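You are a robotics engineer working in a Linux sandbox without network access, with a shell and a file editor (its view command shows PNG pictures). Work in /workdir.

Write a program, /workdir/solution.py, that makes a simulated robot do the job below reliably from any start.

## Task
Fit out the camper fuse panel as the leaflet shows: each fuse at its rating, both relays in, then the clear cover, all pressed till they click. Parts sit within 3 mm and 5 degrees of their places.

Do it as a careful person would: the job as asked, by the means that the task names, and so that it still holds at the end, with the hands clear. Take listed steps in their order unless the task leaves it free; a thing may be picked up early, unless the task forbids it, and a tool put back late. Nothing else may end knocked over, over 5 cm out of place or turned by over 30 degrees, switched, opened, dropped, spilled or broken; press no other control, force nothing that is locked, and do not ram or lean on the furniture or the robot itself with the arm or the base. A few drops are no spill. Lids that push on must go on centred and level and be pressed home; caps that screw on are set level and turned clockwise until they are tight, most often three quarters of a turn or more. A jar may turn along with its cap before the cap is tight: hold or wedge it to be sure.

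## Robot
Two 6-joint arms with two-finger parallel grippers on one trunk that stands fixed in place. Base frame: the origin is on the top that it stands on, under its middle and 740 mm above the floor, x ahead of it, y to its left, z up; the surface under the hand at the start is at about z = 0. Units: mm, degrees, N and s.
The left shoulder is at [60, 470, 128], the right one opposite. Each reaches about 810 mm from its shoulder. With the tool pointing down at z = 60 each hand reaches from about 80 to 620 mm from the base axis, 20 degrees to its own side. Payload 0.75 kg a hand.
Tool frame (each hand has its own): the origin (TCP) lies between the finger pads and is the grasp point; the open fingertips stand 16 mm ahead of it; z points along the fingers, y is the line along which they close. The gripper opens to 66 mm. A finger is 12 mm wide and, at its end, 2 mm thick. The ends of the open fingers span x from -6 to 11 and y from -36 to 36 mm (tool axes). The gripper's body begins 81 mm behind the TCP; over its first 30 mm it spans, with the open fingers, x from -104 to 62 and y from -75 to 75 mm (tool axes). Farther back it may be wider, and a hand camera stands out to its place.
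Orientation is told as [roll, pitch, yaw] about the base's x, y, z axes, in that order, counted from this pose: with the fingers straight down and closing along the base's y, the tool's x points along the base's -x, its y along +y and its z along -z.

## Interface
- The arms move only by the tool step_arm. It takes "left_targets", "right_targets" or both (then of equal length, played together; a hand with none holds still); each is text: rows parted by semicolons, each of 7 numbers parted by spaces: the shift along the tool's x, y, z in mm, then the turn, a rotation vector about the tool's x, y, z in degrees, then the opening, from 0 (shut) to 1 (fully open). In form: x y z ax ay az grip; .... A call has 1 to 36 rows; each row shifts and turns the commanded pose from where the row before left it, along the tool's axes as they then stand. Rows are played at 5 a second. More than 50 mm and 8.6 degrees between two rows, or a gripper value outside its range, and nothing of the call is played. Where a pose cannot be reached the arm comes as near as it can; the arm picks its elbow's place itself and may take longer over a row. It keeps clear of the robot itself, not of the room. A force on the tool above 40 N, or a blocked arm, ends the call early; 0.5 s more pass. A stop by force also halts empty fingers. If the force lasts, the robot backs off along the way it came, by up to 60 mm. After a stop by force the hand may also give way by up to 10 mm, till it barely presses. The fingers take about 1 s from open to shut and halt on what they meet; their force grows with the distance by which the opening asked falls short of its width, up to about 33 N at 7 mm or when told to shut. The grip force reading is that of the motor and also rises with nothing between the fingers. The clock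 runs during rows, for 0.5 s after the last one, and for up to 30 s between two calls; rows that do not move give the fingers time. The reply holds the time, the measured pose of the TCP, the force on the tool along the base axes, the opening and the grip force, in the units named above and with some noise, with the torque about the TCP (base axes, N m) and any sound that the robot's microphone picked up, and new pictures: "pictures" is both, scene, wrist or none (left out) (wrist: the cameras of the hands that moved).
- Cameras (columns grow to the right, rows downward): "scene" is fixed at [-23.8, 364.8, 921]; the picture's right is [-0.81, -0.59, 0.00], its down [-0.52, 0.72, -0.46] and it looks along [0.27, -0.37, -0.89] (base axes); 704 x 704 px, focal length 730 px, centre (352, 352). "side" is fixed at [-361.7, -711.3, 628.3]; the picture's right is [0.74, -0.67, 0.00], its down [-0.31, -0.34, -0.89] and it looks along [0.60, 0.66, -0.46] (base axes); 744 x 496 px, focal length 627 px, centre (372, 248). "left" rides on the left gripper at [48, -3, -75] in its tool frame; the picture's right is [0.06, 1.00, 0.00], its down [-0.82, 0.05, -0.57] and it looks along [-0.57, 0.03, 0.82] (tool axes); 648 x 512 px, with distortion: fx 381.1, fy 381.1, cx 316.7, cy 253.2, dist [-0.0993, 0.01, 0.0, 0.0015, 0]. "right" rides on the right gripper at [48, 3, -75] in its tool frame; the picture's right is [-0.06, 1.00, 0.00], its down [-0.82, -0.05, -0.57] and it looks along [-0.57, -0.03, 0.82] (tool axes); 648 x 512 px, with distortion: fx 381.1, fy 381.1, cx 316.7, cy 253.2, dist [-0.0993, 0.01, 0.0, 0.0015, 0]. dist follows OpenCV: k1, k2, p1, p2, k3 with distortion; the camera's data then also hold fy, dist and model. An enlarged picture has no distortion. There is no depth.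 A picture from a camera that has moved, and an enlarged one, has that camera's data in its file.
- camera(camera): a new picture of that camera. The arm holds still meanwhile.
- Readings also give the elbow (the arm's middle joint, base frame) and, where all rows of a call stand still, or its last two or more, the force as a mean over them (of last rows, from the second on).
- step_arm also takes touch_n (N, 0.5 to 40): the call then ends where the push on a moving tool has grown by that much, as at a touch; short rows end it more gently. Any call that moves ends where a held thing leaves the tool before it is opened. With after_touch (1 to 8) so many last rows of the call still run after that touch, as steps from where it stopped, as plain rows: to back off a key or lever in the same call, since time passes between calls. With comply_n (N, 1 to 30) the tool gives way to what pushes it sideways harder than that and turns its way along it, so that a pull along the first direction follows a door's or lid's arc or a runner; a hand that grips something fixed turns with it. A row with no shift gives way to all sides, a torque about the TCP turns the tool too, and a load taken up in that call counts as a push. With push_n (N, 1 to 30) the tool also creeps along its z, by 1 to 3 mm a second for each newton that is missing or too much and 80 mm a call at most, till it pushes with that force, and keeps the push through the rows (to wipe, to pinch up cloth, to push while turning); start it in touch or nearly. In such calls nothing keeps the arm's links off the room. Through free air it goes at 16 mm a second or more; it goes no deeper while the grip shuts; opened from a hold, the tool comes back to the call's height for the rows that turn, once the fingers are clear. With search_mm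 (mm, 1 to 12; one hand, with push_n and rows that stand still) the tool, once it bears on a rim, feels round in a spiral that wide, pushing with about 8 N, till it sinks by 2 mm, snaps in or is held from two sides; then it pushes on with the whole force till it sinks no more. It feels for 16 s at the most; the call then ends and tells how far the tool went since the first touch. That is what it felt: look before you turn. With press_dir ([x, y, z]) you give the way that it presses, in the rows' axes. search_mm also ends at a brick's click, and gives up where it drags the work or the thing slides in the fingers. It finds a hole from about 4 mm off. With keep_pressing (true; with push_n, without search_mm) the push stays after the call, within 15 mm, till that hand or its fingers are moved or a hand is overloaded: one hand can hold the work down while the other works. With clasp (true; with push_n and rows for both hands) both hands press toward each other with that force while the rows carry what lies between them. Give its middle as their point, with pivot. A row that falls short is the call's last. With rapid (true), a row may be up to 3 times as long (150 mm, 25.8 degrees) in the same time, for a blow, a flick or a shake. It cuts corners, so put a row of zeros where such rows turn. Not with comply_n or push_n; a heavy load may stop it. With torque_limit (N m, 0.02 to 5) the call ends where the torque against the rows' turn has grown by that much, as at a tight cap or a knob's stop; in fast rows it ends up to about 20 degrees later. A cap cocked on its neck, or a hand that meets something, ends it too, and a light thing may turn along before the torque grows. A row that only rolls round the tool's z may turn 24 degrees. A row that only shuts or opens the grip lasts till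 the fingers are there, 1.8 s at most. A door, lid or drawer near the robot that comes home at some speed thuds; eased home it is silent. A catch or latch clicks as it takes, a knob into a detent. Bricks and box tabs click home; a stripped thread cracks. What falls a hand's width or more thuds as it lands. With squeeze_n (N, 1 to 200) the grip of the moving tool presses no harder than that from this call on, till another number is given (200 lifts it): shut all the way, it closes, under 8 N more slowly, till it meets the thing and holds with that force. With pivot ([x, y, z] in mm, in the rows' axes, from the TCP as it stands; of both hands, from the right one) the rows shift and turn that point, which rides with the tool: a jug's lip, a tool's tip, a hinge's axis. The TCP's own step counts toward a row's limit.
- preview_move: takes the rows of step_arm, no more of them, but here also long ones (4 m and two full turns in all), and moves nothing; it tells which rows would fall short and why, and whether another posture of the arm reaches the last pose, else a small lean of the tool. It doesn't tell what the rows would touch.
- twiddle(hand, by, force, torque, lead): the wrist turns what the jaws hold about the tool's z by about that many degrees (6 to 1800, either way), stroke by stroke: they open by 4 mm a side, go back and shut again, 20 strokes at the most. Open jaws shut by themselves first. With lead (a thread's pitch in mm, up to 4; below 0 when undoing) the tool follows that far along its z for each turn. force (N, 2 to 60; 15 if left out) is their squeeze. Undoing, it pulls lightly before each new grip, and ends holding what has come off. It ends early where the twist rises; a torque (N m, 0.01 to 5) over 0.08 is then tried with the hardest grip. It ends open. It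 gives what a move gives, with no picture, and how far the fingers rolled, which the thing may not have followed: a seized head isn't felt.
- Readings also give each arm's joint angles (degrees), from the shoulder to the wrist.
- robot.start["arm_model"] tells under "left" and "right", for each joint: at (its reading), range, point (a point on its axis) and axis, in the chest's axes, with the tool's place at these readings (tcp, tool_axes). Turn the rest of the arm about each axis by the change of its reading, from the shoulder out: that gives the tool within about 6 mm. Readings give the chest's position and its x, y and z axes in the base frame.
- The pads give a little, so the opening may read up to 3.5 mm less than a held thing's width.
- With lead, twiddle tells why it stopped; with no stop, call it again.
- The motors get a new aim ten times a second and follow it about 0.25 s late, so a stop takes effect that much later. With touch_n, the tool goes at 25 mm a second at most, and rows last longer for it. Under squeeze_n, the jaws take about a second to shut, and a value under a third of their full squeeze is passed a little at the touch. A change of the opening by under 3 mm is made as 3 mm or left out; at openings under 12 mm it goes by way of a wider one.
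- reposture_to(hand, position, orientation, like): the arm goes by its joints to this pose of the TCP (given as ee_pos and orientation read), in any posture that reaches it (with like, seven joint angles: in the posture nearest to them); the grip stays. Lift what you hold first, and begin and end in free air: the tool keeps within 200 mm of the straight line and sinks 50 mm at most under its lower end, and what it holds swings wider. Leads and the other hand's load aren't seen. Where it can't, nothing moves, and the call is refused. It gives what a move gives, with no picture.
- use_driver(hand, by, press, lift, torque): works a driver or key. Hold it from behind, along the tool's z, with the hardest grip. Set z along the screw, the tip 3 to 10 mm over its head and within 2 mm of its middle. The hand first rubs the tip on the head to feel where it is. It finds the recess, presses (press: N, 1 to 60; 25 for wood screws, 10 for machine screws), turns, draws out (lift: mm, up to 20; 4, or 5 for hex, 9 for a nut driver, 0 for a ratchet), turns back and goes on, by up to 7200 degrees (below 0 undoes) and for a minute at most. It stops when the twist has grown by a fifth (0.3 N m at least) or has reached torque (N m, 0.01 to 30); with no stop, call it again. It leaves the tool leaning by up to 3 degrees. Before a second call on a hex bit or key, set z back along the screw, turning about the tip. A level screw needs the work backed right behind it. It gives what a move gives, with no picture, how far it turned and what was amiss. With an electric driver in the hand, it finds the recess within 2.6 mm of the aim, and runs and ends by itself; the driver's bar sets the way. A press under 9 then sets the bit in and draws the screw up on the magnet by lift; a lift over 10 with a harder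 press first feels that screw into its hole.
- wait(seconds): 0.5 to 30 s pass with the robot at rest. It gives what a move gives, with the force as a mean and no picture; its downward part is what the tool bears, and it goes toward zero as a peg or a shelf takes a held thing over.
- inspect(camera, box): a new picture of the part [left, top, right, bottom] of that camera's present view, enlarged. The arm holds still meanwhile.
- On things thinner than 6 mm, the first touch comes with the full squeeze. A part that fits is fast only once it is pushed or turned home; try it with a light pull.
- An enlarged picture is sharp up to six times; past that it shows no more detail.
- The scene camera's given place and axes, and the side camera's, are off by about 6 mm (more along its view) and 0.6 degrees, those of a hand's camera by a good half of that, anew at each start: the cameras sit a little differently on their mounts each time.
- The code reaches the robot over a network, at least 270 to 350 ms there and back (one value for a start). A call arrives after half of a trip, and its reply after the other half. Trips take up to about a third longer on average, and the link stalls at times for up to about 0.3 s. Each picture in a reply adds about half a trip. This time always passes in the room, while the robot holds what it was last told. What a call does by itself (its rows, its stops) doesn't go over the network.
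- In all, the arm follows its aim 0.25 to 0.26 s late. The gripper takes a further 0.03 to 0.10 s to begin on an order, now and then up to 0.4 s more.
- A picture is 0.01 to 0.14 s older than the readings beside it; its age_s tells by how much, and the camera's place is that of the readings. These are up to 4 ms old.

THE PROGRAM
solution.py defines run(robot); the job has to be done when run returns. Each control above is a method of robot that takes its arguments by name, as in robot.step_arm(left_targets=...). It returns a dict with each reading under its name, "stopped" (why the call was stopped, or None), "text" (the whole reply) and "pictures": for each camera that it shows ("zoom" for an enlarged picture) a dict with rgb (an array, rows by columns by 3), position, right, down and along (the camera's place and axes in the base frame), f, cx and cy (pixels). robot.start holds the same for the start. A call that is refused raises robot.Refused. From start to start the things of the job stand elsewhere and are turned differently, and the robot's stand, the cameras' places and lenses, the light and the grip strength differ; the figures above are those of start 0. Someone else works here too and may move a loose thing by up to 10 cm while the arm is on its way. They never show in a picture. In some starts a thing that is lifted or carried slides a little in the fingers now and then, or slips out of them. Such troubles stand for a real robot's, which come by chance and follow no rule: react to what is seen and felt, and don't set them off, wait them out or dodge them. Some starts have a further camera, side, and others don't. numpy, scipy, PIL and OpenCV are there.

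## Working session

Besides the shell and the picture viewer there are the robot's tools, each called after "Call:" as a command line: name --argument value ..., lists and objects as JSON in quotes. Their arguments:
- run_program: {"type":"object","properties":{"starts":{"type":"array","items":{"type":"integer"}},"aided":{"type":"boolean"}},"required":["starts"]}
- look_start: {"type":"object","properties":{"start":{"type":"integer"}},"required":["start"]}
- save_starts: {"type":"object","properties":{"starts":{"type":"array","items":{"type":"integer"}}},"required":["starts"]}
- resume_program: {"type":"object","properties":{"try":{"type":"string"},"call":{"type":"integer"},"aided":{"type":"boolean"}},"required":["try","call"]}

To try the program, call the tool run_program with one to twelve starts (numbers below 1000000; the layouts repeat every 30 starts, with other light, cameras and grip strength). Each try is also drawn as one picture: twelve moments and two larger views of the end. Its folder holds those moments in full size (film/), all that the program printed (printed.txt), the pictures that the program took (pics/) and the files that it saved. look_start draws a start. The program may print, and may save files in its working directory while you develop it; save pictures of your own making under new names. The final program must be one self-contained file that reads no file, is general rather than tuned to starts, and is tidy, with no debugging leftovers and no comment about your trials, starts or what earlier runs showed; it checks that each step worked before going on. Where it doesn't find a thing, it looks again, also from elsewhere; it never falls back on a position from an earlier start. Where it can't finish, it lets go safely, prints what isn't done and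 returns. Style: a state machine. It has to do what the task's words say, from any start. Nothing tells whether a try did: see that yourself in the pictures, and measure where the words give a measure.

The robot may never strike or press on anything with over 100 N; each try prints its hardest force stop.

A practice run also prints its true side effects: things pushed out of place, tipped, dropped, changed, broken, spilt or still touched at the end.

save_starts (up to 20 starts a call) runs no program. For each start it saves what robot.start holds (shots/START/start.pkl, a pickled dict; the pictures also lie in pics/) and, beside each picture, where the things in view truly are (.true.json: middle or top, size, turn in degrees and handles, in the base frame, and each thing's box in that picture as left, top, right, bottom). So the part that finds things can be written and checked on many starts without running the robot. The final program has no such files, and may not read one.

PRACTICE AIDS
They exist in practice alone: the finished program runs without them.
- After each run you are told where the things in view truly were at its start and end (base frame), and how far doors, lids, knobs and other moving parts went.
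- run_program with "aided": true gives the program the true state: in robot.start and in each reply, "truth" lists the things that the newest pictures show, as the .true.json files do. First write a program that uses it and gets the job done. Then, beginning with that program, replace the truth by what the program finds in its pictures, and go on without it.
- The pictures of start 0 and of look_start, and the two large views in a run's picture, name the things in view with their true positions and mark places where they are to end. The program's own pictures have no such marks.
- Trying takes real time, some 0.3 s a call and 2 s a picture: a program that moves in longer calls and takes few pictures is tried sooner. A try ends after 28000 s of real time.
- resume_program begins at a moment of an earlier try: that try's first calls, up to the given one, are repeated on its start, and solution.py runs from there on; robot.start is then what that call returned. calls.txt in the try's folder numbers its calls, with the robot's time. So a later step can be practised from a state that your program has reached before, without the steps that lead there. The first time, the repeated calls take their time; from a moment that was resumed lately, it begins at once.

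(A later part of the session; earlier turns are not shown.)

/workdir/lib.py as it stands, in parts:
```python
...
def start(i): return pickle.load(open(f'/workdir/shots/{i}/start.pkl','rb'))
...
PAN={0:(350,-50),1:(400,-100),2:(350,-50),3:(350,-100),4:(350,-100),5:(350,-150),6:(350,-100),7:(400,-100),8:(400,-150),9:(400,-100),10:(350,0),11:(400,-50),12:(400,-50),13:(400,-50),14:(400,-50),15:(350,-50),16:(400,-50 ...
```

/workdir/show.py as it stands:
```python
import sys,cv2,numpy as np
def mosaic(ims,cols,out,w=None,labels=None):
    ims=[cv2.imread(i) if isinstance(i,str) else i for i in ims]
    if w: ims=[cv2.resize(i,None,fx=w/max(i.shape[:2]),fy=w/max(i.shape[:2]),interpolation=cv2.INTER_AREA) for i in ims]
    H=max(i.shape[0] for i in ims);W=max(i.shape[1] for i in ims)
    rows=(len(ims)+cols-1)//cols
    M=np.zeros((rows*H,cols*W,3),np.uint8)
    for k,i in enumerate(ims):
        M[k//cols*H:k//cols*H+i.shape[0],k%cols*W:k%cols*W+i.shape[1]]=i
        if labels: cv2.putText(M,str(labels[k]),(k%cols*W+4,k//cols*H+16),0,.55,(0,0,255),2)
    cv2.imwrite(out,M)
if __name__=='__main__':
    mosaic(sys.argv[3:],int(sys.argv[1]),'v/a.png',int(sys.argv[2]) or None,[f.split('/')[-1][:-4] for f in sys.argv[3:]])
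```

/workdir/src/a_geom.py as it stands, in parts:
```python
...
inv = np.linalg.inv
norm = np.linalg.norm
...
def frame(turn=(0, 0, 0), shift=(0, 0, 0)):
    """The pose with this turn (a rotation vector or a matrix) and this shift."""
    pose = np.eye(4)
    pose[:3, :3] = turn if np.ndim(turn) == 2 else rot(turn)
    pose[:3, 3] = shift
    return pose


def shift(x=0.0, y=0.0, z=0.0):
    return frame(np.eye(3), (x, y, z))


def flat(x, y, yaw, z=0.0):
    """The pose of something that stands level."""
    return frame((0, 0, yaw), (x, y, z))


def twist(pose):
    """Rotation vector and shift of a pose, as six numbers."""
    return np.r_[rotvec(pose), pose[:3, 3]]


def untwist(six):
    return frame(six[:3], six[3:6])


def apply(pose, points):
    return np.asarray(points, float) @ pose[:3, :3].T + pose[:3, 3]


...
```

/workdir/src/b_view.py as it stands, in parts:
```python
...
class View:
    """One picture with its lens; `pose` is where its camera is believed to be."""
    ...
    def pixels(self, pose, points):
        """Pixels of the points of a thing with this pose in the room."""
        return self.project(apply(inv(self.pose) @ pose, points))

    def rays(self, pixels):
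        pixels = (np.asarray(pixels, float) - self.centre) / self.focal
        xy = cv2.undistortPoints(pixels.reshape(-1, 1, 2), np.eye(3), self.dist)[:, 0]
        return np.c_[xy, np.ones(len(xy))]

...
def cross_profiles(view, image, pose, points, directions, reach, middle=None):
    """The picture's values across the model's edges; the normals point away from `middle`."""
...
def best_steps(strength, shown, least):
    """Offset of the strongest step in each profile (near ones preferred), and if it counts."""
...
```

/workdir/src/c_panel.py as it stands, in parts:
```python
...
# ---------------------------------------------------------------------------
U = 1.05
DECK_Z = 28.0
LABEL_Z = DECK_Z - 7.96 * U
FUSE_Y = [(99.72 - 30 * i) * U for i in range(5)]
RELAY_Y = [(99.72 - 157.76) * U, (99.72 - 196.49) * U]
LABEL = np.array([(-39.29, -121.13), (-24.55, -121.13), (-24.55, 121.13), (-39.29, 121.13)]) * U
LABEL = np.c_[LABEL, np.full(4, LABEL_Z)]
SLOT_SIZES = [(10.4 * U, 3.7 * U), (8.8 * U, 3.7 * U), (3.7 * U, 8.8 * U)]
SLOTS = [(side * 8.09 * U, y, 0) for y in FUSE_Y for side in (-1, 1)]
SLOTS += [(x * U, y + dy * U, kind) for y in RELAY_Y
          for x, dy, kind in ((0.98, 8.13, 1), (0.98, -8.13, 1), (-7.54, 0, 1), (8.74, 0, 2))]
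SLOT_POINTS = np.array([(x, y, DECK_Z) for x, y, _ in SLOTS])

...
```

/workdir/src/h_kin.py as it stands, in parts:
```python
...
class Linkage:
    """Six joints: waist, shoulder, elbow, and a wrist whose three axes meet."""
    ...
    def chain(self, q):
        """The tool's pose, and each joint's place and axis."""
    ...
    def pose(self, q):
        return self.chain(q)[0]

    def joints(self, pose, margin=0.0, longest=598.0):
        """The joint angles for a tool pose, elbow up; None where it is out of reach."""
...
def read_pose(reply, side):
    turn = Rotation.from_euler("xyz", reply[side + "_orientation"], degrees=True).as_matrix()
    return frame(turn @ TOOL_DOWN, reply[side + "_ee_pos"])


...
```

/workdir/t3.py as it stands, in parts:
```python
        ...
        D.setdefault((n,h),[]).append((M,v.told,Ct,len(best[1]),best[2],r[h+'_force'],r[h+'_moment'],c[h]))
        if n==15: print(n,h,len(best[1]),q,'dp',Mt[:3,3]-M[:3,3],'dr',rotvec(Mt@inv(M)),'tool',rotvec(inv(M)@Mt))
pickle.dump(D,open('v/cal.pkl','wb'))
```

View /workdir/v/a.png

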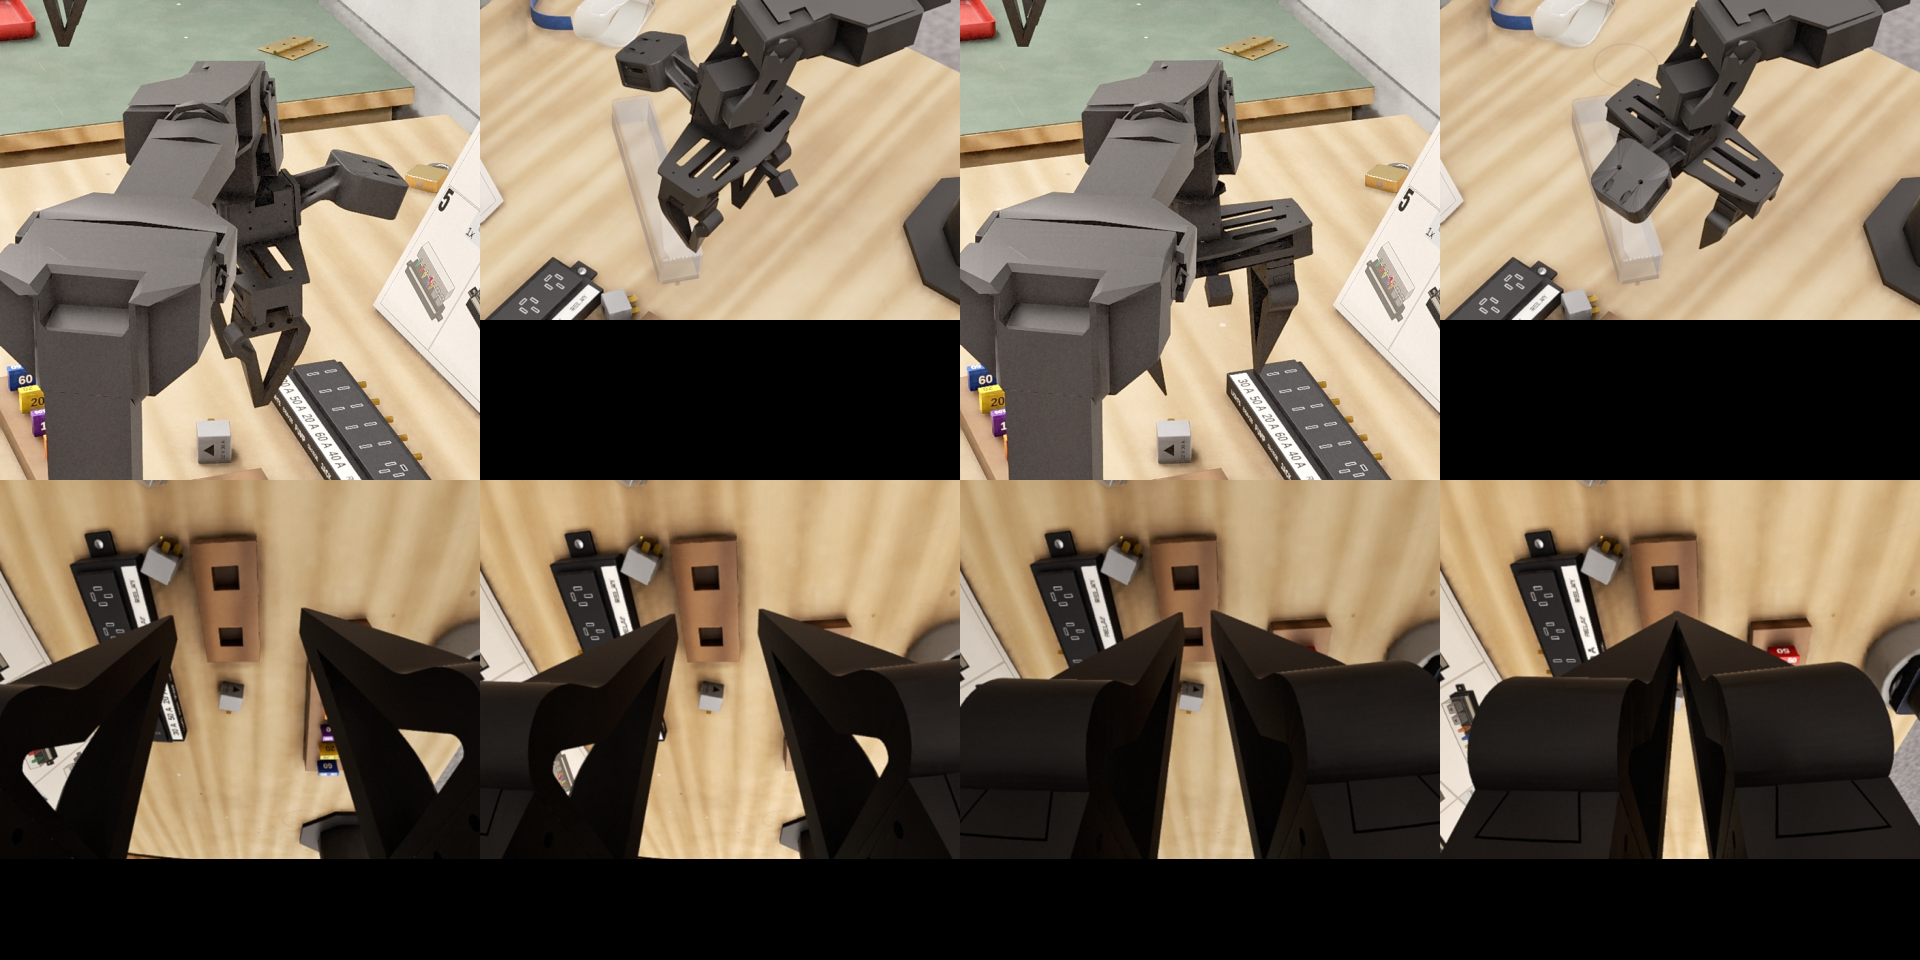

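```bash
cd /workdir; cat > t4.py <<'EOF'
from lib import *
D=pickle.load(open('v/cal.pkl','rb'))
s=start(5)
for (n,h),obs in D.items():
    K=Linkage(s['arm_model'][h],[0,0,128]); obs=[o for o in obs if o[3]>=10]
    Q=[K.joints(o[0],-5,606) for o in obs]
    CAM=inv(obs[0][0])@obs[0][1]; CAM=CAM@untwist(np.mean([twist(inv(CAM)@inv(o[0])@o[1]) for o in obs],0))
    W=flat(*PAN[n],0)
    def grav(q):
        M,pl,ax=K.chain(q); ms=[(0.8,(pl[1]+pl[2])/2,2),(0.7,(pl[2]+pl[3])/2,3),(0.9,apply(M,[-10,0,-120]),6)]
        return np.array([sum(m*9.81e-3*np.cross(c-pl[i],[0,0,-1])@ax[i] for m,c,k in ms if i<k) for i in range(6)])
    G=[grav(q) for q in Q]; QC=[K.joints(o[7],-5,606) for o in obs]
    def res(x,use,told=False):
        x=x*use;r=[]
        for o,q,g,qc in zip(obs,Q,G,QC):
            C=untwist(x[18:24])@K.pose(q+x[:6]+x[6:12]*g+x[25:31]*np.tanh(g*20)+x[31:37]*np.tanh((qc-q)*5))@(inv(o[0])@o[1] if told else CAM)@untwist(x[12:18])
            Ct=o[2].copy(); Ct[:3,3]=[*PAN[n],28]+(Ct[:3,3]-[*PAN[n],28])*(1+x[24]/100)
            E=twist(inv(W)@C@inv(Ct)@W); 
            Et=twist(inv(C)@Ct); r.append(Et*[4,4,4,1,1,1])
        return np.concatenate(r+[x*.05])
    for name,idx in(('off',range(6)),('off+cam',[*range(6),*range(12,18)]),('+sag',range(18)),('+base',range(24)),('+scale',range(25)),('+lash',range(31)),('+fric',range(37)),('nobase+lash',[*range(18),*range(25,31)])):
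        use=np.zeros(37);use[list(idx)]=1
        o=least_squares(res,np.zeros(37),args=(use,),loss='soft_l1');r=o.fun[:-37].reshape(-1,6)/[4,4,4,1,1,1]
        print(n,h,len(obs),name,'rms',r.std(0))
        if name in('off+cam','+scale','+fric'): x=o.x*use;print('      off',x[:6],'sag',x[6:12],'cam',x[12:18],'\n      base',x[18:24],'sc',x[24].round(2),x[25:31],x[31:])
EOF
python3 t4.py
```

```text
15 right 16 off rms [0.5  0.15 0.16 1.33 3.23 1.78]
15 right 16 off+cam rms [0.51 0.18 0.15 1.08 3.04 1.72]
      off [-1.91 -1.1   1.44  5.17 -0.96 -0.28] sag [-0.  0.  0. -0.  0.  0.] cam [-0.16  0.79 -1.29  1.48  1.43  0.73] 
      base [-0.  0.  0.  0. -0. -0.] sc 0.0 [-0. -0. -0. -0.  0.  0.] [-0. -0. -0.  0.  0. -0.]
15 right 16 +sag rms [0.56 0.15 0.1  1.   3.01 1.5 ]
15 right 16 +base rms [0.51 0.12 0.15 0.82 2.7  1.11]
15 right 16 +scale rms [0.48 0.13 0.16 0.47 2.61 1.1 ]
      off [-1.2  -0.38  0.56  4.96 -0.48  0.2 ] sag [ 0.   -0.01 -0.11  0.06 -0.06  1.18] cam [-0.1   0.7  -1.13  1.83  0.2   4.42] 
      base [-0.14  0.3   0.01  0.85 -5.82 -1.55] sc -1.5 [ 0.  0.  0.  0. -0.  0.] [ 0.  0. -0.  0. -0.  0.]
15 right 16 +lash rms [0.47 0.12 0.15 0.49 2.65 1.09]
15 right 16 +fric rms [0.45 0.11 0.14 0.55 2.71 1.1 ]
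      off [-1.09 -0.16  0.39  4.95 -0.38  0.18] sag [ 0.   -0.04 -0.22  1.25 -0.35 -2.2 ] cam [-0.11  0.67 -1.13  1.77  0.53  4.03] 
      base [-0.31  0.43 -0.07  0.87 -6.48 -3.78] sc -1.68 [ 0.   -0.16  0.39 -0.47  0.03  0.14] [ 0.07  0.02 -0.03  0.19 -0.1   0.07]
15 right 16 nobase+lash rms [0.55 0.15 0.1  0.99 3.04 1.5 ]
15 left 16 off rms [0.19 0.09 0.09 1.9  1.66 0.9 ]
15 left 16 off+cam rms [0.19 0.1  0.12 1.82 1.14 0.73]
      off [ 0.83  0.97 -1.06 -3.78  1.66 -0.78] sag [-0.  0.  0.  0. -0. -0.] cam [ 0.08 -0.37  0.26  0.43  0.76  3.52] 
      base [-0. -0. -0.  0. -0.  0.] sc -0.0 [-0. -0. -0. -0.  0. -0.] [-0.  0.  0.  0. -0. -0.]
15 left 16 +sag rms [0.19 0.11 0.12 1.83 1.09 0.67]
15 left 16 +base rms [0.16 0.13 0.08 0.75 0.75 0.77]
15 left 16 +scale rms [0.18 0.08 0.06 0.34 0.72 0.42]
      off [ 0.57  0.36  0.35 -4.04  1.23 -0.64] sag [-0.    0.   -0.04  0.35  0.39 -0.93] cam [ 0.12 -0.15  0.01  0.66  0.53  5.11] 
      base [-0.21  0.04 -0.63 -0.47 -3.46  0.3 ] sc -1.61 [-0.  0.  0.  0. -0.  0.] [-0. -0. -0.  0. -0.  0.]
15 left 16 +lash rms [0.18 0.07 0.07 0.34 0.73 0.41]
15 left 16 +fric rms [0.18 0.08 0.06 0.34 0.66 0.36]
      off [ 0.64  0.17  0.31 -4.21  1.27 -0.61] sag [-0.    0.01 -0.11  0.2   0.48 -2.32] cam [ 0.11 -0.16  0.01  0.61  0.53  5.07] 
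      base [-0.23  0.15 -0.56 -0.51 -3.67  0.57] sc -1.6 [-0.    0.17  0.31  0.06 -0.09  0.07] [-0.03 -0.01 -0.07  0.06 -0.06 -0.03]
15 left 16 nobase+lash rms [0.19 0.12 0.12 1.81 1.09 0.68]
27 right 12 off rms [0.36 0.21 0.11 2.2  2.2  2.29]
27 right 12 off+cam rms [0.31 0.22 0.26 1.19 1.42 1.78]
      off [ 2.35 -1.3   2.24 -3.92 -3.82  1.42] sag [ 0. -0.  0.  0. -0. -0.] cam [-0.06 -1.01  1.48 -0.43  1.44 -6.26] 
      base [-0. -0.  0.  0.  0.  0.] sc -0.0 [-0. -0.  0.  0. -0. -0.] [ 0.  0.  0. -0. -0.  0.]
27 right 12 +sag rms [0.2  0.23 0.2  1.12 1.22 0.94]
27 right 12 +base rms [0.16 0.17 0.07 0.87 0.88 0.77]
27 right 12 +scale rms [0.17 0.15 0.07 0.85 0.78 0.51]
      off [ 2.67 -0.98 -0.7  -3.77 -2.94  1.1 ] sag [-0.    0.03  0.22 -0.16 -0.65 -2.63] cam [-0.04 -0.75  1.06 -0.23  1.13 -4.71] 
      base [-0.63  0.51 -1.17 -0.63  0.81 -8.64] sc -1.55 [-0.  0.  0.  0. -0. -0.] [-0.  0.  0. -0.  0.  0.]
27 right 12 +lash rms [0.17 0.15 0.07 0.85 0.78 0.51]
27 right 12 +fric rms [0.19 0.13 0.08 0.71 0.93 0.4 ]
      off [ 2.68 -0.49 -0.34 -3.81 -2.91  1.11] sag [ 0.    0.03  0.23 -0.31 -0.52 -3.26] cam [-0.02 -0.77  1.08 -0.24  1.22 -4.94] 
      base [-0.61  0.52 -1.14 -0.61  0.64 -8.4 ] sc -1.42 [ 0.   -0.49 -0.34  0.01 -0.06  0.04] [-0.02  0.05  0.05  0.05  0.07  0.01]
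27 right 12 nobase+lash rms [0.2  0.23 0.19 1.11 1.2  0.93]
27 left 22 off rms [0.19 0.1  0.12 1.21 1.54 1.43]
27 left 22 off+cam rms [0.2  0.14 0.17 0.91 1.13 1.24]
      off [-0.94 -0.42  0.38  2.05  0.44 -0.16] sag [-0. -0.  0. -0.  0.  0.] cam [-0.17 -0.36  0.49 -0.54 -2.13 -4.07] 
      base [-0. -0.  0.  0.  0.  0.] sc -0.0 [ 0.  0. -0.  0.  0. -0.] [ 0.  0.  0. -0.  0.  0.]
27 left 22 +sag rms [0.23 0.12 0.14 0.83 1.14 1.14]
27 left 22 +base rms [0.17 0.06 0.06 0.8  0.76 0.66]
27 left 22 +scale rms [0.14 0.05 0.06 0.22 0.61 0.28]
      off [-0.53 -0.28 -0.36  1.61  0.68 -0.06] sag [-0.   -0.01  0.03 -0.09 -0.04  0.51] cam [-0.15 -0.2   0.39 -0.44 -2.12 -1.4 ] 
      base [ 0.06  0.55  0.09  0.2   1.33 -1.77] sc -1.59 [-0. -0.  0.  0.  0.  0.] [-0. -0.  0. -0.  0. -0.]
27 left 22 +lash rms [0.14 0.04 0.05 0.23 0.62 0.3 ]
27 left 22 +fric rms [0.14 0.05 0.05 0.24 0.61 0.28]
      off [-0.53 -0.11 -0.17  1.6   0.65 -0.04] sag [ 0.   -0.01  0.03 -0.26 -0.07  2.68] cam [-0.16 -0.19  0.39 -0.46 -2.16 -1.33] 
      base [-0.01  0.51  0.07  0.21  1.28 -1.05] sc -1.56 [-0.   -0.11 -0.17  0.06  0.03 -0.14] [0.01 0.   0.01 0.02 0.03 0.01]
27 left 22 nobase+lash rms [0.24 0.12 0.14 0.83 1.14 1.14]
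```

```bash
cd /workdir; python3 - <<'EOF'
import re
s=open('src/c_panel.py').read()
a=s.index('U = 1.05');b=s.index('SLOT_POINTS =')
s=s[:a]+'''DECK_Z = 28.0
LABEL_Z = DECK_Z - 8.2
FUSE_Y = [103.0, 72.0, 41.0, 10.0, -21.0]
RELAY_Y = [-60.0, -100.0]
LABEL = np.array([(x, y, LABEL_Z) for x, y in
                  ((-40.6, -125.15), (-25.4, -125.15), (-25.4, 125.15), (-40.6, 125.15))])
SLOT_SIZES = [(10.7, 3.8), (9.1, 3.8), (3.8, 9.1)]
RELAY_PINS = [(1.0, 8.4, 1), (1.0, -8.4, 1), (-7.8, 0.0, 1), (9.0, 0.0, 2)]
SLOTS = [(x, y, 0) for y in FUSE_Y for x in (-8.35, 8.35)]
SLOTS += [(x, y + dy, kind) for y in RELAY_Y for x, dy, kind in RELAY_PINS]
'''+s[b:]
open('src/c_panel.py','w').write(s)
EOF
sed -i 's/^mosaic.*//; s/if n==15: print/if 0: print/' t3.py; python3 t3.py | wc -l; cat > t4b.py <<'EOF'
from lib import *
D=pickle.load(open('v/cal.pkl','rb'))
s=start(5)
for (n,h),obs in D.items():
    K=Linkage(s['arm_model'][h],[0,0,128]); obs=[o for o in obs if o[3]>=10]
    CAM=inv(obs[0][0])@obs[0][1]; dev=np.array([twist(inv(o[0])@o[1]@inv(CAM)) for o in obs]); CAM=untwist(dev.mean(0))@CAM; print(n,h,'cam spread',dev.std(0),twist(CAM))
    W=flat(*PAN[n],0)
    def grav(q):
        M,pl,ax=K.chain(q); ms=[(0.8,(pl[1]+pl[2])/2,2),(0.7,(pl[2]+pl[3])/2,3),(0.9,apply(M,[-10,0,-120]),6)]
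        return np.array([sum(m*9.81e-3*np.cross(c-pl[i],[0,0,-1])@ax[i] for m,c,k in ms if i<k) for i in range(6)])
    for mode in('tcp','cam'):
      Q=[K.joints(o[0] if mode=='tcp' else o[1]@inv(CAM),-5,606) for o in obs]
      G=[grav(q) for q in Q]; QC=[K.joints(o[7],-5,606) for o in obs]
      def res(x,use,raw=False):
        x=x*use;r=[]
        for o,q,g,qc in zip(obs,Q,G,QC):
            Mt=untwist(x[18:24])@K.pose(q+x[:6]+x[6:12]*g+x[25:31]*np.tanh(g*20)+x[31:37]*np.tanh((qc-q)*5))@untwist(x[12:18])
            Pt=o[1]@inv(o[2])@W; Pp=o[1]@inv(Mt@CAM)@W
            e=twist(inv(Pt)@Pp); I=np.linalg.inv(np.linalg.inv(o[4])*4+np.diag([.05,.05,.05,.3,.3,.3])**2)
            r.append(e if raw else np.linalg.cholesky(I).T@e)
        return np.concatenate(r+[x*np.r_[[.3]*6,[.3]*6,[3]*3,[.3]*3,[.3]*19]])
      for name,idx in(('off+cam+xyz',[*range(6),*range(12,18),21,22,23]),('+sag',[*range(18),21,22,23]),('+base',range(24)),('+lash',range(31)),('+fric',range(37))):
        use=np.zeros(37);use[list(idx)]=1
        o=least_squares(res,np.zeros(37),args=(use,),loss='soft_l1');r=res(o.x,use,True)[:-37].reshape(-1,6)
        print('  ',mode,len(obs),name,'mad',1.48*np.median(abs(r),0),round(o.cost,1))
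        if name in('+sag','+fric') and mode=='cam': x=o.x*use;print('      off',x[:6],'sag',x[6:12],'cam',x[12:18],'\n      base',x[18:24],x[25:31],x[31:])
EOF
python3 t4b.py
```

```text
13
15 right cam spread [0.05 0.07 0.02 0.44 0.41 0.27] [-26.89 -28.52  90.16  47.97   2.76 -74.09]
   tcp 14 off+cam+xyz mad [0.1  0.46 0.04 0.1  0.27 0.41] 21.0
   tcp 14 +sag mad [0.1  0.44 0.04 0.2  0.26 0.32] 19.1
   tcp 14 +base mad [0.14 0.4  0.04 0.29 0.21 0.36] 15.3
   tcp 14 +lash mad [0.15 0.39 0.03 0.24 0.24 0.35] 14.6
   tcp 14 +fric mad [0.14 0.35 0.06 0.22 0.22 0.15] 12.6
   cam 14 off+cam+xyz mad [0.11 0.39 0.05 0.15 0.26 0.3 ] 18.6
   cam 14 +sag mad [0.09 0.37 0.04 0.19 0.22 0.25] 17.4
      off [-1.43 -0.07 -0.13  4.94 -0.45 -1.31] sag [-0.   -0.01  0.03 -0.31 -0.16  0.53] cam [ 0.04 -0.22 -0.01 -2.81  2.57  3.59] 
      base [-0.   -0.   -0.   -1.12 -5.49 -1.93] [ 0.  0.  0. -0.  0. -0.] [-0. -0.  0. -0.  0. -0.]
   cam 14 +base mad [0.1  0.38 0.04 0.24 0.26 0.19] 15.0
   cam 14 +lash mad [0.11 0.38 0.04 0.29 0.3  0.19] 14.7
   cam 14 +fric mad [0.1  0.39 0.05 0.25 0.25 0.14] 13.8
      off [-1.19 -0.07 -0.01  4.93 -0.45 -1.39] sag [ 0.   -0.02 -0.03 -0.5  -0.09  0.3 ] cam [ 0.05 -0.19 -0.01 -2.85  2.63  3.63] 
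      base [-0.09  0.44 -0.32  0.44 -5.29 -0.78] [ 0.   -0.07 -0.01  0.03  0.02  0.04] [-0.01  0.01 -0.01 -0.   -0.04  0.01]
15 left cam spread [0.03 0.07 0.03 0.5  0.19 0.17] [-28.09 -26.44  83.56  48.12  -2.94 -74.54]
   tcp 15 off+cam+xyz mad [0.07 0.12 0.07 0.2  0.14 0.11] 11.0
   tcp 15 +sag mad [0.07 0.11 0.07 0.15 0.14 0.15] 10.5
   tcp 15 +base mad [0.07 0.2  0.07 0.16 0.13 0.16] 9.2
   tcp 15 +lash mad [0.07 0.19 0.07 0.12 0.11 0.16] 9.2
   tcp 15 +fric mad [0.07 0.2  0.06 0.18 0.12 0.11] 8.9
   cam 15 off+cam+xyz mad [0.07 0.14 0.05 0.12 0.08 0.16] 8.6
   cam 15 +sag mad [0.06 0.14 0.06 0.13 0.1  0.13] 8.1
      off [ 1.2   0.52 -0.44 -3.99  1.29 -0.69] sag [-0.   -0.01  0.12  0.07 -0.04  0.26] cam [ 0.13  0.11  0.01 -3.03  0.53  3.25] 
      base [ 0.   -0.   -0.    4.17 -3.09 -1.21] [-0. -0. -0.  0.  0. -0.] [ 0. -0. -0.  0. -0. -0.]
   cam 15 +base mad [0.07 0.18 0.05 0.15 0.1  0.13] 7.1
   cam 15 +lash mad [0.06 0.19 0.05 0.14 0.08 0.13] 7.1
   cam 15 +fric mad [0.06 0.19 0.04 0.13 0.09 0.17] 6.9
      off [ 0.66  0.27 -0.3  -4.02  1.3  -0.69] sag [ 0.   -0.01  0.15  0.06 -0.21  0.09] cam [ 0.13  0.12  0.01 -3.03  0.55  2.79] 
      base [-0.05  0.08 -0.55 -0.31 -2.72 -1.04] [-0.    0.27 -0.3  -0.    0.04  0.01] [-0.   -0.   -0.01  0.01 -0.01 -0.01]
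27 right cam spread [0.06 0.04 0.03 0.46 0.5  0.19] [-26.9  -28.51  90.2   48.22   2.99 -74.32]
   tcp 18 off+cam+xyz mad [0.1  0.22 0.05 0.25 0.28 0.21] 18.4
   tcp 18 +sag mad [0.06 0.21 0.05 0.16 0.25 0.2 ] 15.5
   tcp 18 +base mad [0.08 0.16 0.05 0.18 0.22 0.22] 13.0
   tcp 18 +lash mad [0.08 0.16 0.04 0.21 0.2  0.24] 12.9
   tcp 18 +fric mad [0.07 0.16 0.05 0.18 0.14 0.21] 12.3
   cam 18 off+cam+xyz mad [0.1  0.27 0.01 0.21 0.27 0.29] 16.9
   cam 18 +sag mad [0.06 0.21 0.02 0.19 0.25 0.2 ] 14.9
      off [ 1.49  0.02  0.06 -3.66 -3.08  2.37] sag [ 0.    0.02 -0.02  0.21  0.22 -0.07] cam [-0.04  0.05  0.02  1.49 -0.97 -1.86] 
      base [  0.     0.    -0.   -10.26   0.28  -1.49] [-0. -0. -0.  0. -0. -0.] [ 0.  0. -0.  0.  0.  0.]
   cam 18 +base mad [0.07 0.18 0.02 0.22 0.21 0.21] 11.2
   cam 18 +lash mad [0.07 0.18 0.01 0.18 0.19 0.19] 11.0
   cam 18 +fric mad [0.06 0.19 0.02 0.15 0.15 0.21] 10.4
      off [ 2.72 -0.11  0.07 -3.67 -3.05  2.32] sag [-0.    0.03 -0.04  0.18  0.22 -0.3 ] cam [-0.03  0.05  0.02  1.5  -0.97 -2.08] 
      base [-0.15  0.32 -1.27 -0.56  1.46 -1.69] [ 0.   -0.11  0.07 -0.01 -0.05  0.03] [ 0.   -0.   -0.02 -0.01 -0.01 -0.  ]
27 left cam spread [0.05 0.03 0.02 0.29 0.55 0.22] [-28.08 -26.45  83.6   48.    -2.89 -74.63]
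   tcp 22 off+cam+xyz mad [0.05 0.57 0.03 0.24 0.2  0.22] 22.4
   tcp 22 +sag mad [0.05 0.58 0.03 0.22 0.17 0.18] 22.0
   tcp 22 +base mad [0.04 0.16 0.03 0.17 0.13 0.18] 10.5
   tcp 22 +lash mad [0.04 0.16 0.03 0.18 0.13 0.19] 10.5
   tcp 22 +fric mad [0.04 0.17 0.04 0.16 0.13 0.19] 10.1
   cam 22 off+cam+xyz mad [0.05 0.5  0.02 0.24 0.19 0.14] 18.2
   cam 22 +sag mad [0.05 0.5  0.02 0.24 0.17 0.17] 17.9
      off [-0.54 -0.13 -0.19  1.69  0.69 -0.38] sag [-0.    0.   -0.01  0.07  0.12  0.04] cam [-0.04 -0.16  0.    2.26 -1.02  0.2 ] 
      base [ 0.    0.    0.    0.91  2.11 -2.95] [-0.  0.  0.  0. -0. -0.] [-0. -0. -0. -0.  0. -0.]
   cam 22 +base mad [0.04 0.13 0.02 0.18 0.14 0.1 ] 8.0
   cam 22 +lash mad [0.04 0.12 0.02 0.16 0.14 0.09] 7.8
   cam 22 +fric mad [0.04 0.11 0.02 0.17 0.16 0.11] 7.5
      off [-0.57 -0.07 -0.13  1.64  0.69 -0.43] sag [-0.    0.    0.01 -0.04  0.02 -0.36] cam [-0.05 -0.14  0.    2.31 -0.95 -0.14] 
      base [-0.04  0.41  0.01  0.25  1.66 -0.88] [ 0.   -0.07 -0.13  0.02  0.02  0.03] [-0.01  0.   -0.   -0.01  0.01 -0.01]
```

```bash
cd /workdir; cat > t5.py <<'EOF'
from lib import *
ims=[]
for n in(15,27):
    L=pickle.load(open(f'runs/006_start{n}/log.pkl','rb'))
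    for h in('right','left'):
        st=np.array([r['pictures'][h]['rgb'] for t,r,c in L if t=='cal' and h in r['pictures']])
        m=np.percentile(st,75,axis=0).astype(np.uint8)[...,::-1]
        if n==27: full=(255*(m/255)**.6).astype(np.uint8); ims.append(full) if 0 else None; cv2.imwrite(f'v/f_{h}.png',full)
        for x in(140,410):
            ims.append(cv2.resize((255*(m[140:260,x:x+100]/255)**.6).astype(np.uint8),None,fx=4,fy=4,interpolation=cv2.INTER_CUBIC))
mosaic(ims,4,'v/a.png')
a=cv2.imread('v/a.png');b=np.hstack([cv2.imread('v/f_right.png'),cv2.imread('v/f_left.png')]);b=np.pad(b,((0,0),(0,a.shape[1]-b.shape[1]),(0,0)))
cv2.imwrite('v/a.png',np.vstack([a[:480],b]))
EOF
python3 t5.py
```

```text
(no output)
```

View /workdir/v/a.png

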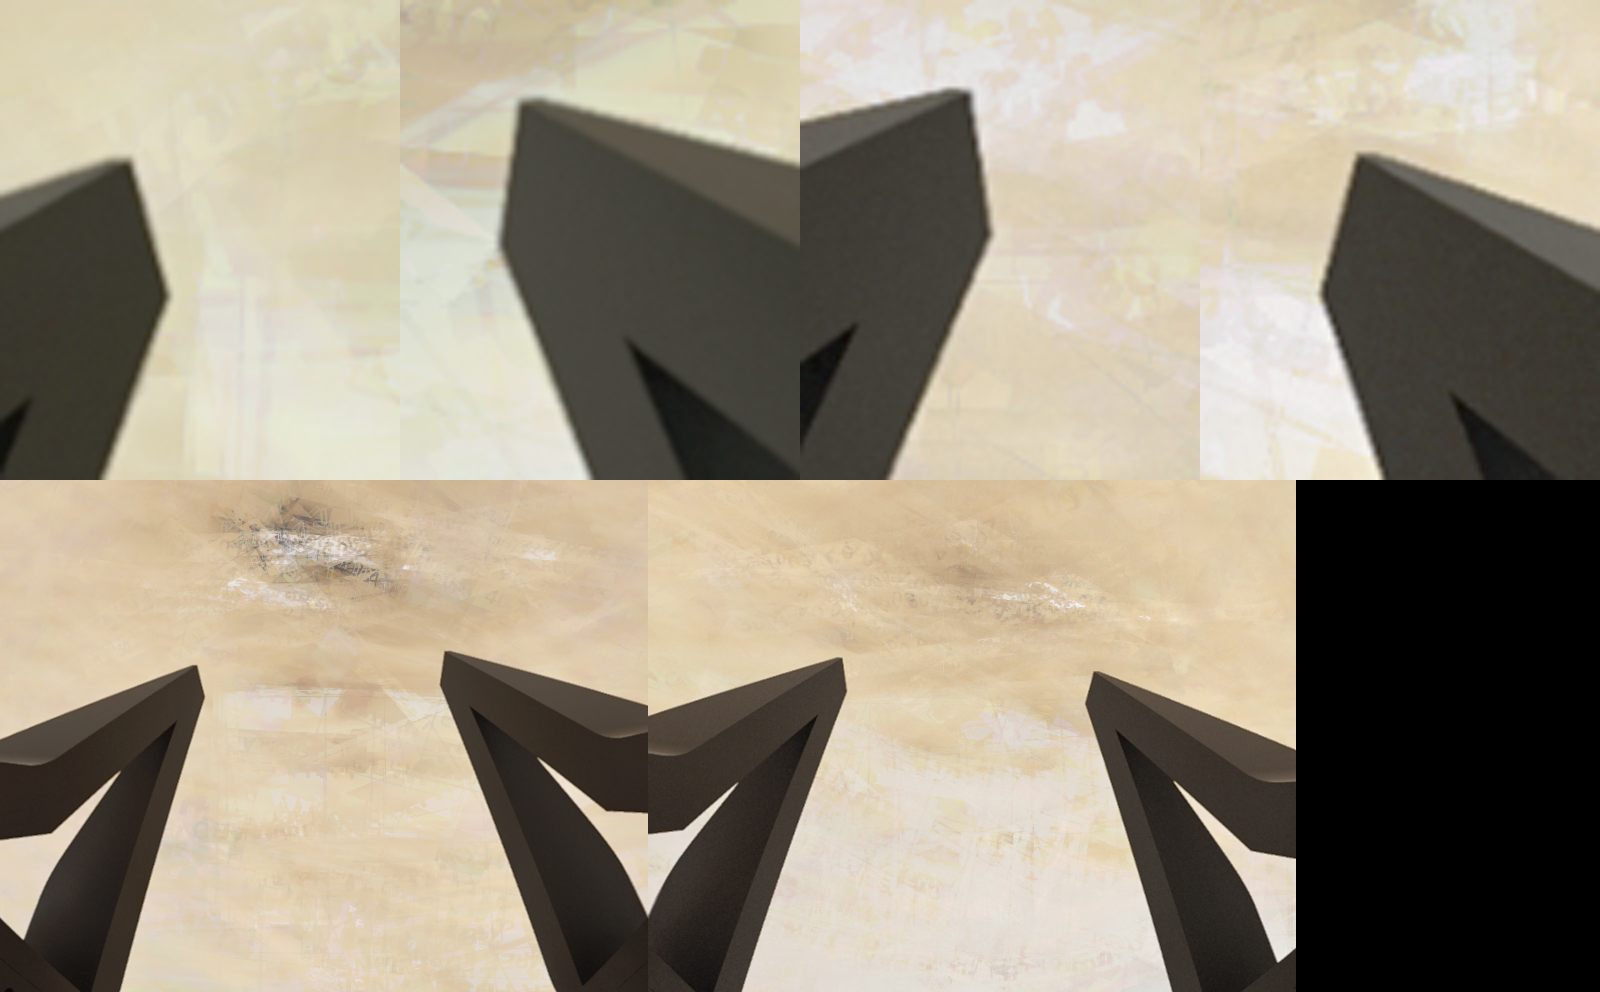

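```bash
cd /workdir; cat > t6.py <<'EOF'
from lib import *
import scipy.sparse as sp
CAM={'right':frame([-26.89,-28.51,90.18],[48.05,2.92,-74.4]),'left':frame([-28.08,-26.45,83.58],[48.05,-2.92,-74.4])}
for h in CAM:
    d=[]
    for i in range(30):
        s=start(i); d.append(twist(inv(read_pose(s,h))@View(s['pictures'][h]).told))
    print(h,np.mean(d,0),np.std(d,0)); CAM[h]=untwist(np.mean(d,0))
items=[]
for i in range(30):
    s=start(i)
    for h in CAM: items.append(((i,h),View(s['pictures'][h]),h,66.0))
for n in(15,27):
    L=pickle.load(open(f'runs/006_start{n}/log.pkl','rb'))
    for t,r,c in L:
        if t=='fing' and r['right_grip_width']>5: items.append(((n,'right'),View(r['pictures']['right']),'right',r['right_grip_width']))
        if t=='geo' and 'right' in r['pictures']: items.append(((n,'right'),View(r['pictures']['right']),'right',66.))
keys=sorted({k for k,*_ in items})
for _,v,*_ in items: v.pose=np.eye(4); v.rgb=None; v.grey=np.log(v.grey+20)
v=items[0][1]; v0=View(start(27)['pictures']['right']); v0.pose=CAM['right']@shift(1.5,-1,-2)
def at_y(uv,y):
    r=v0.rays([uv])[0]@v0.pose[:3,:3].T; e=v0.pose[:3,3]; return e+r*(y-e[1])/r[1]
G=np.array([at_y(u,y) for u,y in(((445,172),33),((440,205),33),((530,420),34),((450,171),34.5),((600,213),44))]);print(G);G[:,1]-=33
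def model(G,w):
    P=[];D=[];Mi=[]
    for sd in(-1,1):
        g=(G+[0,w/2,0])*[1,sd,1]
        for a,b,n in((0,1,5),(1,2,12),(3,4,12)):
            t=np.linspace(.15,.85,n) if n==5 else np.linspace(.04,1,n); P.append(g[a]+np.outer(t,g[b]-g[a]));D.append(np.tile((g[b]-g[a])/norm(g[b]-g[a]),(n,1)));Mi.append(np.tile(g[[0,1,2,4]].mean(0),(n,1)))
    return np.vstack(P),np.vstack(D),np.vstack(Mi)
X=np.zeros((len(keys),6))
def cam(h,x): return inv(shift(*x[3:])@CAM[h]@frame(x[:3]))
for reach in(30,14,6,3,3):
    ob=[]
    for k,v,h,w in items:
        j=keys.index(k);P,D,Mi=model(G,w)
        px,nr,val,sh=cross_profiles(v,v.grey,cam(h,X[j]),P,D,reach,Mi)
        off,good=best_steps(val[:,2:]-val[:,:-2],sh,.3); ob.append((j,v,h,w,good,(px+off[:,None]*nr)[good],nr[good]))
    def res(x):
        g=x[:15].reshape(5,3);xx=x[15:].reshape(-1,6)
        return np.concatenate([((v.pixels(cam(h,xx[j]),model(g,w)[0][good])-tg)*nr).sum(1)/(reach*.1) for j,v,h,w,good,tg,nr in ob]+[(xx/[.25,.25,.25,2.2,2.2,2.2]).ravel()*.7,(g-G).ravel()*.1])
    S=sp.lil_matrix((sum(o[4].sum() for o in ob)+X.size+15,15+X.size));r=0
    for o in ob: n=o[4].sum();S[r:r+n,:15]=1;S[r:r+n,15+6*o[0]:21+6*o[0]]=1;r+=n
    for i in range(X.size): S[r+i,15+i]=1
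    for i in range(15): S[r+X.size+i,i]=1
    x=np.r_[G.ravel(),X.ravel()]
    for it in range(5):
        from scipy.optimize._numdiff import approx_derivative,group_columns
        e=res(x);J=approx_derivative(res,x,method='2-point',abs_step=1e-4,sparsity=(S,group_columns(S))).toarray();w=1/(1+e**2);w[r:]=1
        x=x-np.linalg.solve(J.T@(J*w[:,None]),J.T@(w*e))
    G=x[:15].reshape(5,3);X=x[15:].reshape(-1,6)
    print(reach,np.median(abs(e[:r]))*reach*.1,r/len(ob));
print(G,X.mean(0),X.std(0))
for k in keys:
    if k[0] in(15,27,5): print(k,X[keys.index(k)])
EOF
time python3 t6.py
```

```text
right [-26.87 -28.51  90.21  47.8    2.92 -74.3 ] [0.07 0.06 0.06 0.58 0.47 0.15]
left [-28.06 -26.43  83.64  47.81  -2.86 -74.77] [0.05 0.06 0.06 0.59 0.43 0.21]
[[ 12.26  33.     8.79]
 [  3.14  33.     9.25]
 [ -4.95  34.   -44.79]
 [ 12.06  34.5    9.71]
 [ 22.05  44.   -29.46]]
30 0.2735606111331066 51.128571428571426
14 0.1265527937478843 47.22857142857143
6 0.10614833604547912 36.25714285714286
3 0.08760451959553262 30.84285714285714
3 0.07429654927836986 28.87142857142857
[[ 11.9    0.09  15.61]
 [ -1.09  -0.03  15.43]
 [-34.42   9.33 -75.19]
 [ 13.89  13.51 -10.84]
 [ 21.87  30.93 -50.91]] [-0.01  0.01 -0.03  0.01 -0.04 -0.  ] [0.23 0.25 0.25 2.56 1.68 4.09]
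(5, 'left') [-0.15 -0.11 -0.12  1.58 -2.01 -0.38]
(5, 'right') [-0.27 -0.5   0.02  3.12 -0.41 -0.44]
(15, 'left') [ 0.15  0.05 -0.12 -2.85  0.46  2.7 ]
(15, 'right') [-0.15 -0.05 -0.29 -2.26  2.56  2.96]
(27, 'left') [-0.1   0.1   0.13  2.86 -1.18 -0.58]
(27, 'right') [ 0.08 -0.05 -0.06  1.96 -1.02 -3.55]
real	0m11.502s
user	0m13.715s
sys	0m0.663s
```

```bash
cd /workdir; cat > t7.py <<'EOF'
from lib import *
s=start(5);KK={h:Linkage(s['arm_model'][h],[0,0,128]) for h in('left','right')}
for n in(15,27):
  L=pickle.load(open(f'runs/006_start{n}/log.pkl','rb'))
  for h in KK:
    K=KK[h];prev=None;E=[];S=[]
    for t,r,c in L:
        if t=='cal' and h in r['pictures']:
            qc=K.joints(c[h]);q=K.joints(read_pose(r,h),-5,606)
            if prev is not None: E.append(qc-q);S.append(qc-prev)
            prev=qc
    E=np.array(E);S=np.array(S)
    print(n,h)
    for sg in(1,-1): print('  ',sg,'mean',np.array([E[S[:,j]*sg>3,j].mean() for j in range(6)]),'std',np.array([E[S[:,j]*sg>3,j].std() for j in range(6)]))
L=pickle.load(open('runs/005_start5/log.pkl','rb'));K=KK['right'];pq=None
for t,r,c in L[1:40]:
    qc=K.joints(c['right']);q=K.joints(read_pose(r,'right'))
    if pq is not None: print(t.ljust(7),'dcmd',(qc-pc)[[0,1,2,4]],'dq',(q-pq)[[0,1,2,4]],'e',(qc-q)[[0,1,2,4]])
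    pq=q;pc=qc
EOF
python3 t7.py
```

```text
15 left
   1 mean [ 0.03  0.04  0.76  0.44 -0.21  0.18] std [0.16 0.3  0.26 0.08 0.31 0.2 ]
   -1 mean [-0.25 -1.8  -0.02  0.25 -0.58 -0.17] std [0.07 0.45 0.53 0.16 0.26 0.18]
15 right
   1 mean [-0.04  1.06 -0.05  0.19  0.44  0.02] std [0.27 0.14 0.21 0.31 0.2  0.36]
   -1 mean [-0.16 -0.51 -1.03  0.32  0.09 -0.28] std [0.19 0.37 0.26 0.25 0.25 0.38]
27 left
   1 mean [0.13 0.64 0.26 0.05 0.24 0.12] std [0.18 0.19 0.24 0.33 0.26 0.21]
   -1 mean [-0.09 -1.2  -0.62  0.02 -0.17  0.05] std [0.16 0.41 0.32 0.25 0.18 0.3 ]
27 right
   1 mean [-0.15  0.96  0.2   0.1   0.21 -0.01] std [0.17 0.16 0.12 0.23 0.14 0.34]
   -1 mean [-0.27 -1.09 -0.67  0.26 -0.25 -0.24] std [0.15 0.35 0.22 0.25 0.1  0.23]
same    dcmd [0. 0. 0. 0.] dq [ 0.06  0.15 -0.15 -0.07] e [ 0.5   0.41 -0.24 -0.32]
same    dcmd [0. 0. 0. 0.] dq [ 0.05  0.01 -0.05 -0.02] e [ 0.45  0.4  -0.19 -0.3 ]
same    dcmd [0. 0. 0. 0.] dq [ 0.01  0.04 -0.06  0.02] e [ 0.44  0.36 -0.13 -0.32]
ax0 1   dcmd [-0.1   0.12 -0.18  0.05] dq [-0.03 -0.05  0.06 -0.08] e [ 0.37  0.54 -0.36 -0.19]
ax0 1   dcmd [-0.1   0.12 -0.18  0.05] dq [ 0.05  0.12 -0.08  0.03] e [ 0.22  0.54 -0.46 -0.17]
ax0 1   dcmd [-0.1   0.12 -0.18  0.05] dq [-0.04  0.33 -0.39 -0.01] e [ 0.16  0.33 -0.25 -0.1 ]
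ax0 1   dcmd [-0.1   0.12 -0.18  0.05] dq [-0.    0.05 -0.09  0.04] e [ 0.06  0.4  -0.33 -0.09]
ax0 1   dcmd [-0.1   0.12 -0.18  0.06] dq [ 0.02  0.13 -0.19 -0.01] e [-0.06  0.39 -0.32 -0.03]
ax0 1   dcmd [-0.1   0.12 -0.18  0.06] dq [ 0.    0.17 -0.18 -0.06] e [-0.16  0.35 -0.31  0.09]
ax0 -1  dcmd [ 0.1  -0.12  0.18 -0.06] dq [-0.06 -0.02 -0.13  0.01] e [-0.    0.24 -0.    0.03]
ax0 -1  dcmd [ 0.1  -0.12  0.18 -0.06] dq [-0.    0.02 -0.05  0.03] e [ 0.1   0.09  0.23 -0.06]
ax0 -1  dcmd [ 0.1  -0.12  0.18 -0.05] dq [ 0.    0.    0.02 -0.02] e [ 0.2  -0.03  0.39 -0.09]
ax0 -1  dcmd [ 0.1  -0.12  0.18 -0.05] dq [ 0.07 -0.    0.02 -0.02] e [ 0.24 -0.15  0.55 -0.13]
ax0 -1  dcmd [ 0.1  -0.12  0.18 -0.05] dq [ 0.15  0.09 -0.1   0.14] e [ 0.2  -0.37  0.82 -0.33]
ax0 -1  dcmd [ 0.1  -0.12  0.18 -0.05] dq [ 0.2  -0.02  0.25 -0.08] e [ 0.1  -0.47  0.75 -0.3 ]
ax0 -1  dcmd [ 0.1  -0.12  0.18 -0.05] dq [ 0.1  -0.    0.39 -0.03] e [ 0.1  -0.59  0.54 -0.32]
ax0 -1  dcmd [ 0.1  -0.12  0.17 -0.05] dq [ 0.09  0.02  0.12 -0.  ] e [ 0.11 -0.73  0.59 -0.37]
ax0 -1  dcmd [ 0.1  -0.12  0.17 -0.05] dq [ 0.02 -0.08  0.21 -0.13] e [ 0.2  -0.78  0.55 -0.29]
ax0 1   dcmd [-0.1   0.12 -0.17  0.05] dq [-0.01 -0.01  0.04 -0.02] e [ 0.1  -0.64  0.34 -0.22]
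ax0 1   dcmd [-0.1   0.12 -0.17  0.05] dq [0. 0. 0. 0.] e [-0.   -0.52  0.17 -0.16]
ax0 1   dcmd [-0.1   0.12 -0.18  0.05] dq [ 0.02  0.   -0.    0.  ] e [-0.13 -0.4  -0.   -0.11]
ax1 1   dcmd [ 0.08  0.15 -0.22  0.07] dq [-0.01  0.03 -0.09  0.05] e [-0.03 -0.29 -0.13 -0.1 ]
ax1 1   dcmd [ 0.08  0.15 -0.22  0.07] dq [ 0.01  0.03 -0.11  0.07] e [ 0.05 -0.17 -0.24 -0.1 ]
ax1 1   dcmd [ 0.08  0.15 -0.22  0.07] dq [ 0.02 -0.06 -0.13 -0.09] e [ 0.11  0.04 -0.33  0.05]
ax1 1   dcmd [ 0.08  0.15 -0.22  0.07] dq [ 0.1   0.03 -0.15  0.03] e [ 0.1   0.15 -0.4   0.09]
ax1 1   dcmd [ 0.08  0.15 -0.22  0.07] dq [ 0.04  0.02 -0.4   0.1 ] e [ 0.14  0.28 -0.22  0.06]
ax1 1   dcmd [ 0.08  0.15 -0.22  0.07] dq [ 0.06 -0.   -0.12  0.04] e [ 0.17  0.44 -0.32  0.09]
ax1 -1  dcmd [-0.08 -0.15  0.22 -0.07] dq [ 0.01  0.01 -0.04  0.02] e [ 0.07  0.27 -0.07 -0.  ]
ax1 -1  dcmd [-0.08 -0.15  0.22 -0.07] dq [ 0.03 -0.02  0.01 -0.05] e [-0.04  0.14  0.15 -0.02]
ax1 -1  dcmd [-0.08 -0.15  0.22 -0.07] dq [-0.04  0.04 -0.06  0.08] e [-0.09 -0.05  0.42 -0.17]
ax1 -1  dcmd [-0.08 -0.15  0.22 -0.07] dq [-0.06  0.04 -0.03  0.06] e [-0.11 -0.25  0.67 -0.29]
ax1 -1  dcmd [-0.08 -0.15  0.22 -0.07] dq [-0.19 -0.01  0.42  0.01] e [-0.01 -0.39  0.46 -0.37]
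ax1 -1  dcmd [-0.08 -0.15  0.22 -0.07] dq [ 0.01 -0.09  0.46 -0.15] e [-0.11 -0.44  0.21 -0.28]
ax1 -1  dcmd [-0.09 -0.15  0.21 -0.07] dq [-0.04  0.03 -0.02  0.06] e [-0.15 -0.62  0.45 -0.41]
ax1 -1  dcmd [-0.09 -0.15  0.21 -0.06] dq [-0.09  0.05 -0.05  0.08] e [-0.14 -0.82  0.72 -0.55]
ax1 -1  dcmd [-0.09 -0.15  0.21 -0.06] dq [-0.18 -0.03  0.34 -0.17] e [-0.05 -0.94  0.59 -0.45]
ax1 1   dcmd [ 0.09  0.15 -0.21  0.06] dq [-0.01 -0.01  0.04 -0.02] e [ 0.04 -0.78  0.34 -0.36]
ax1 1   dcmd [ 0.09  0.15 -0.21  0.06] dq [ 0.   -0.   -0.01  0.02] e [ 0.13 -0.63  0.15 -0.31]
```

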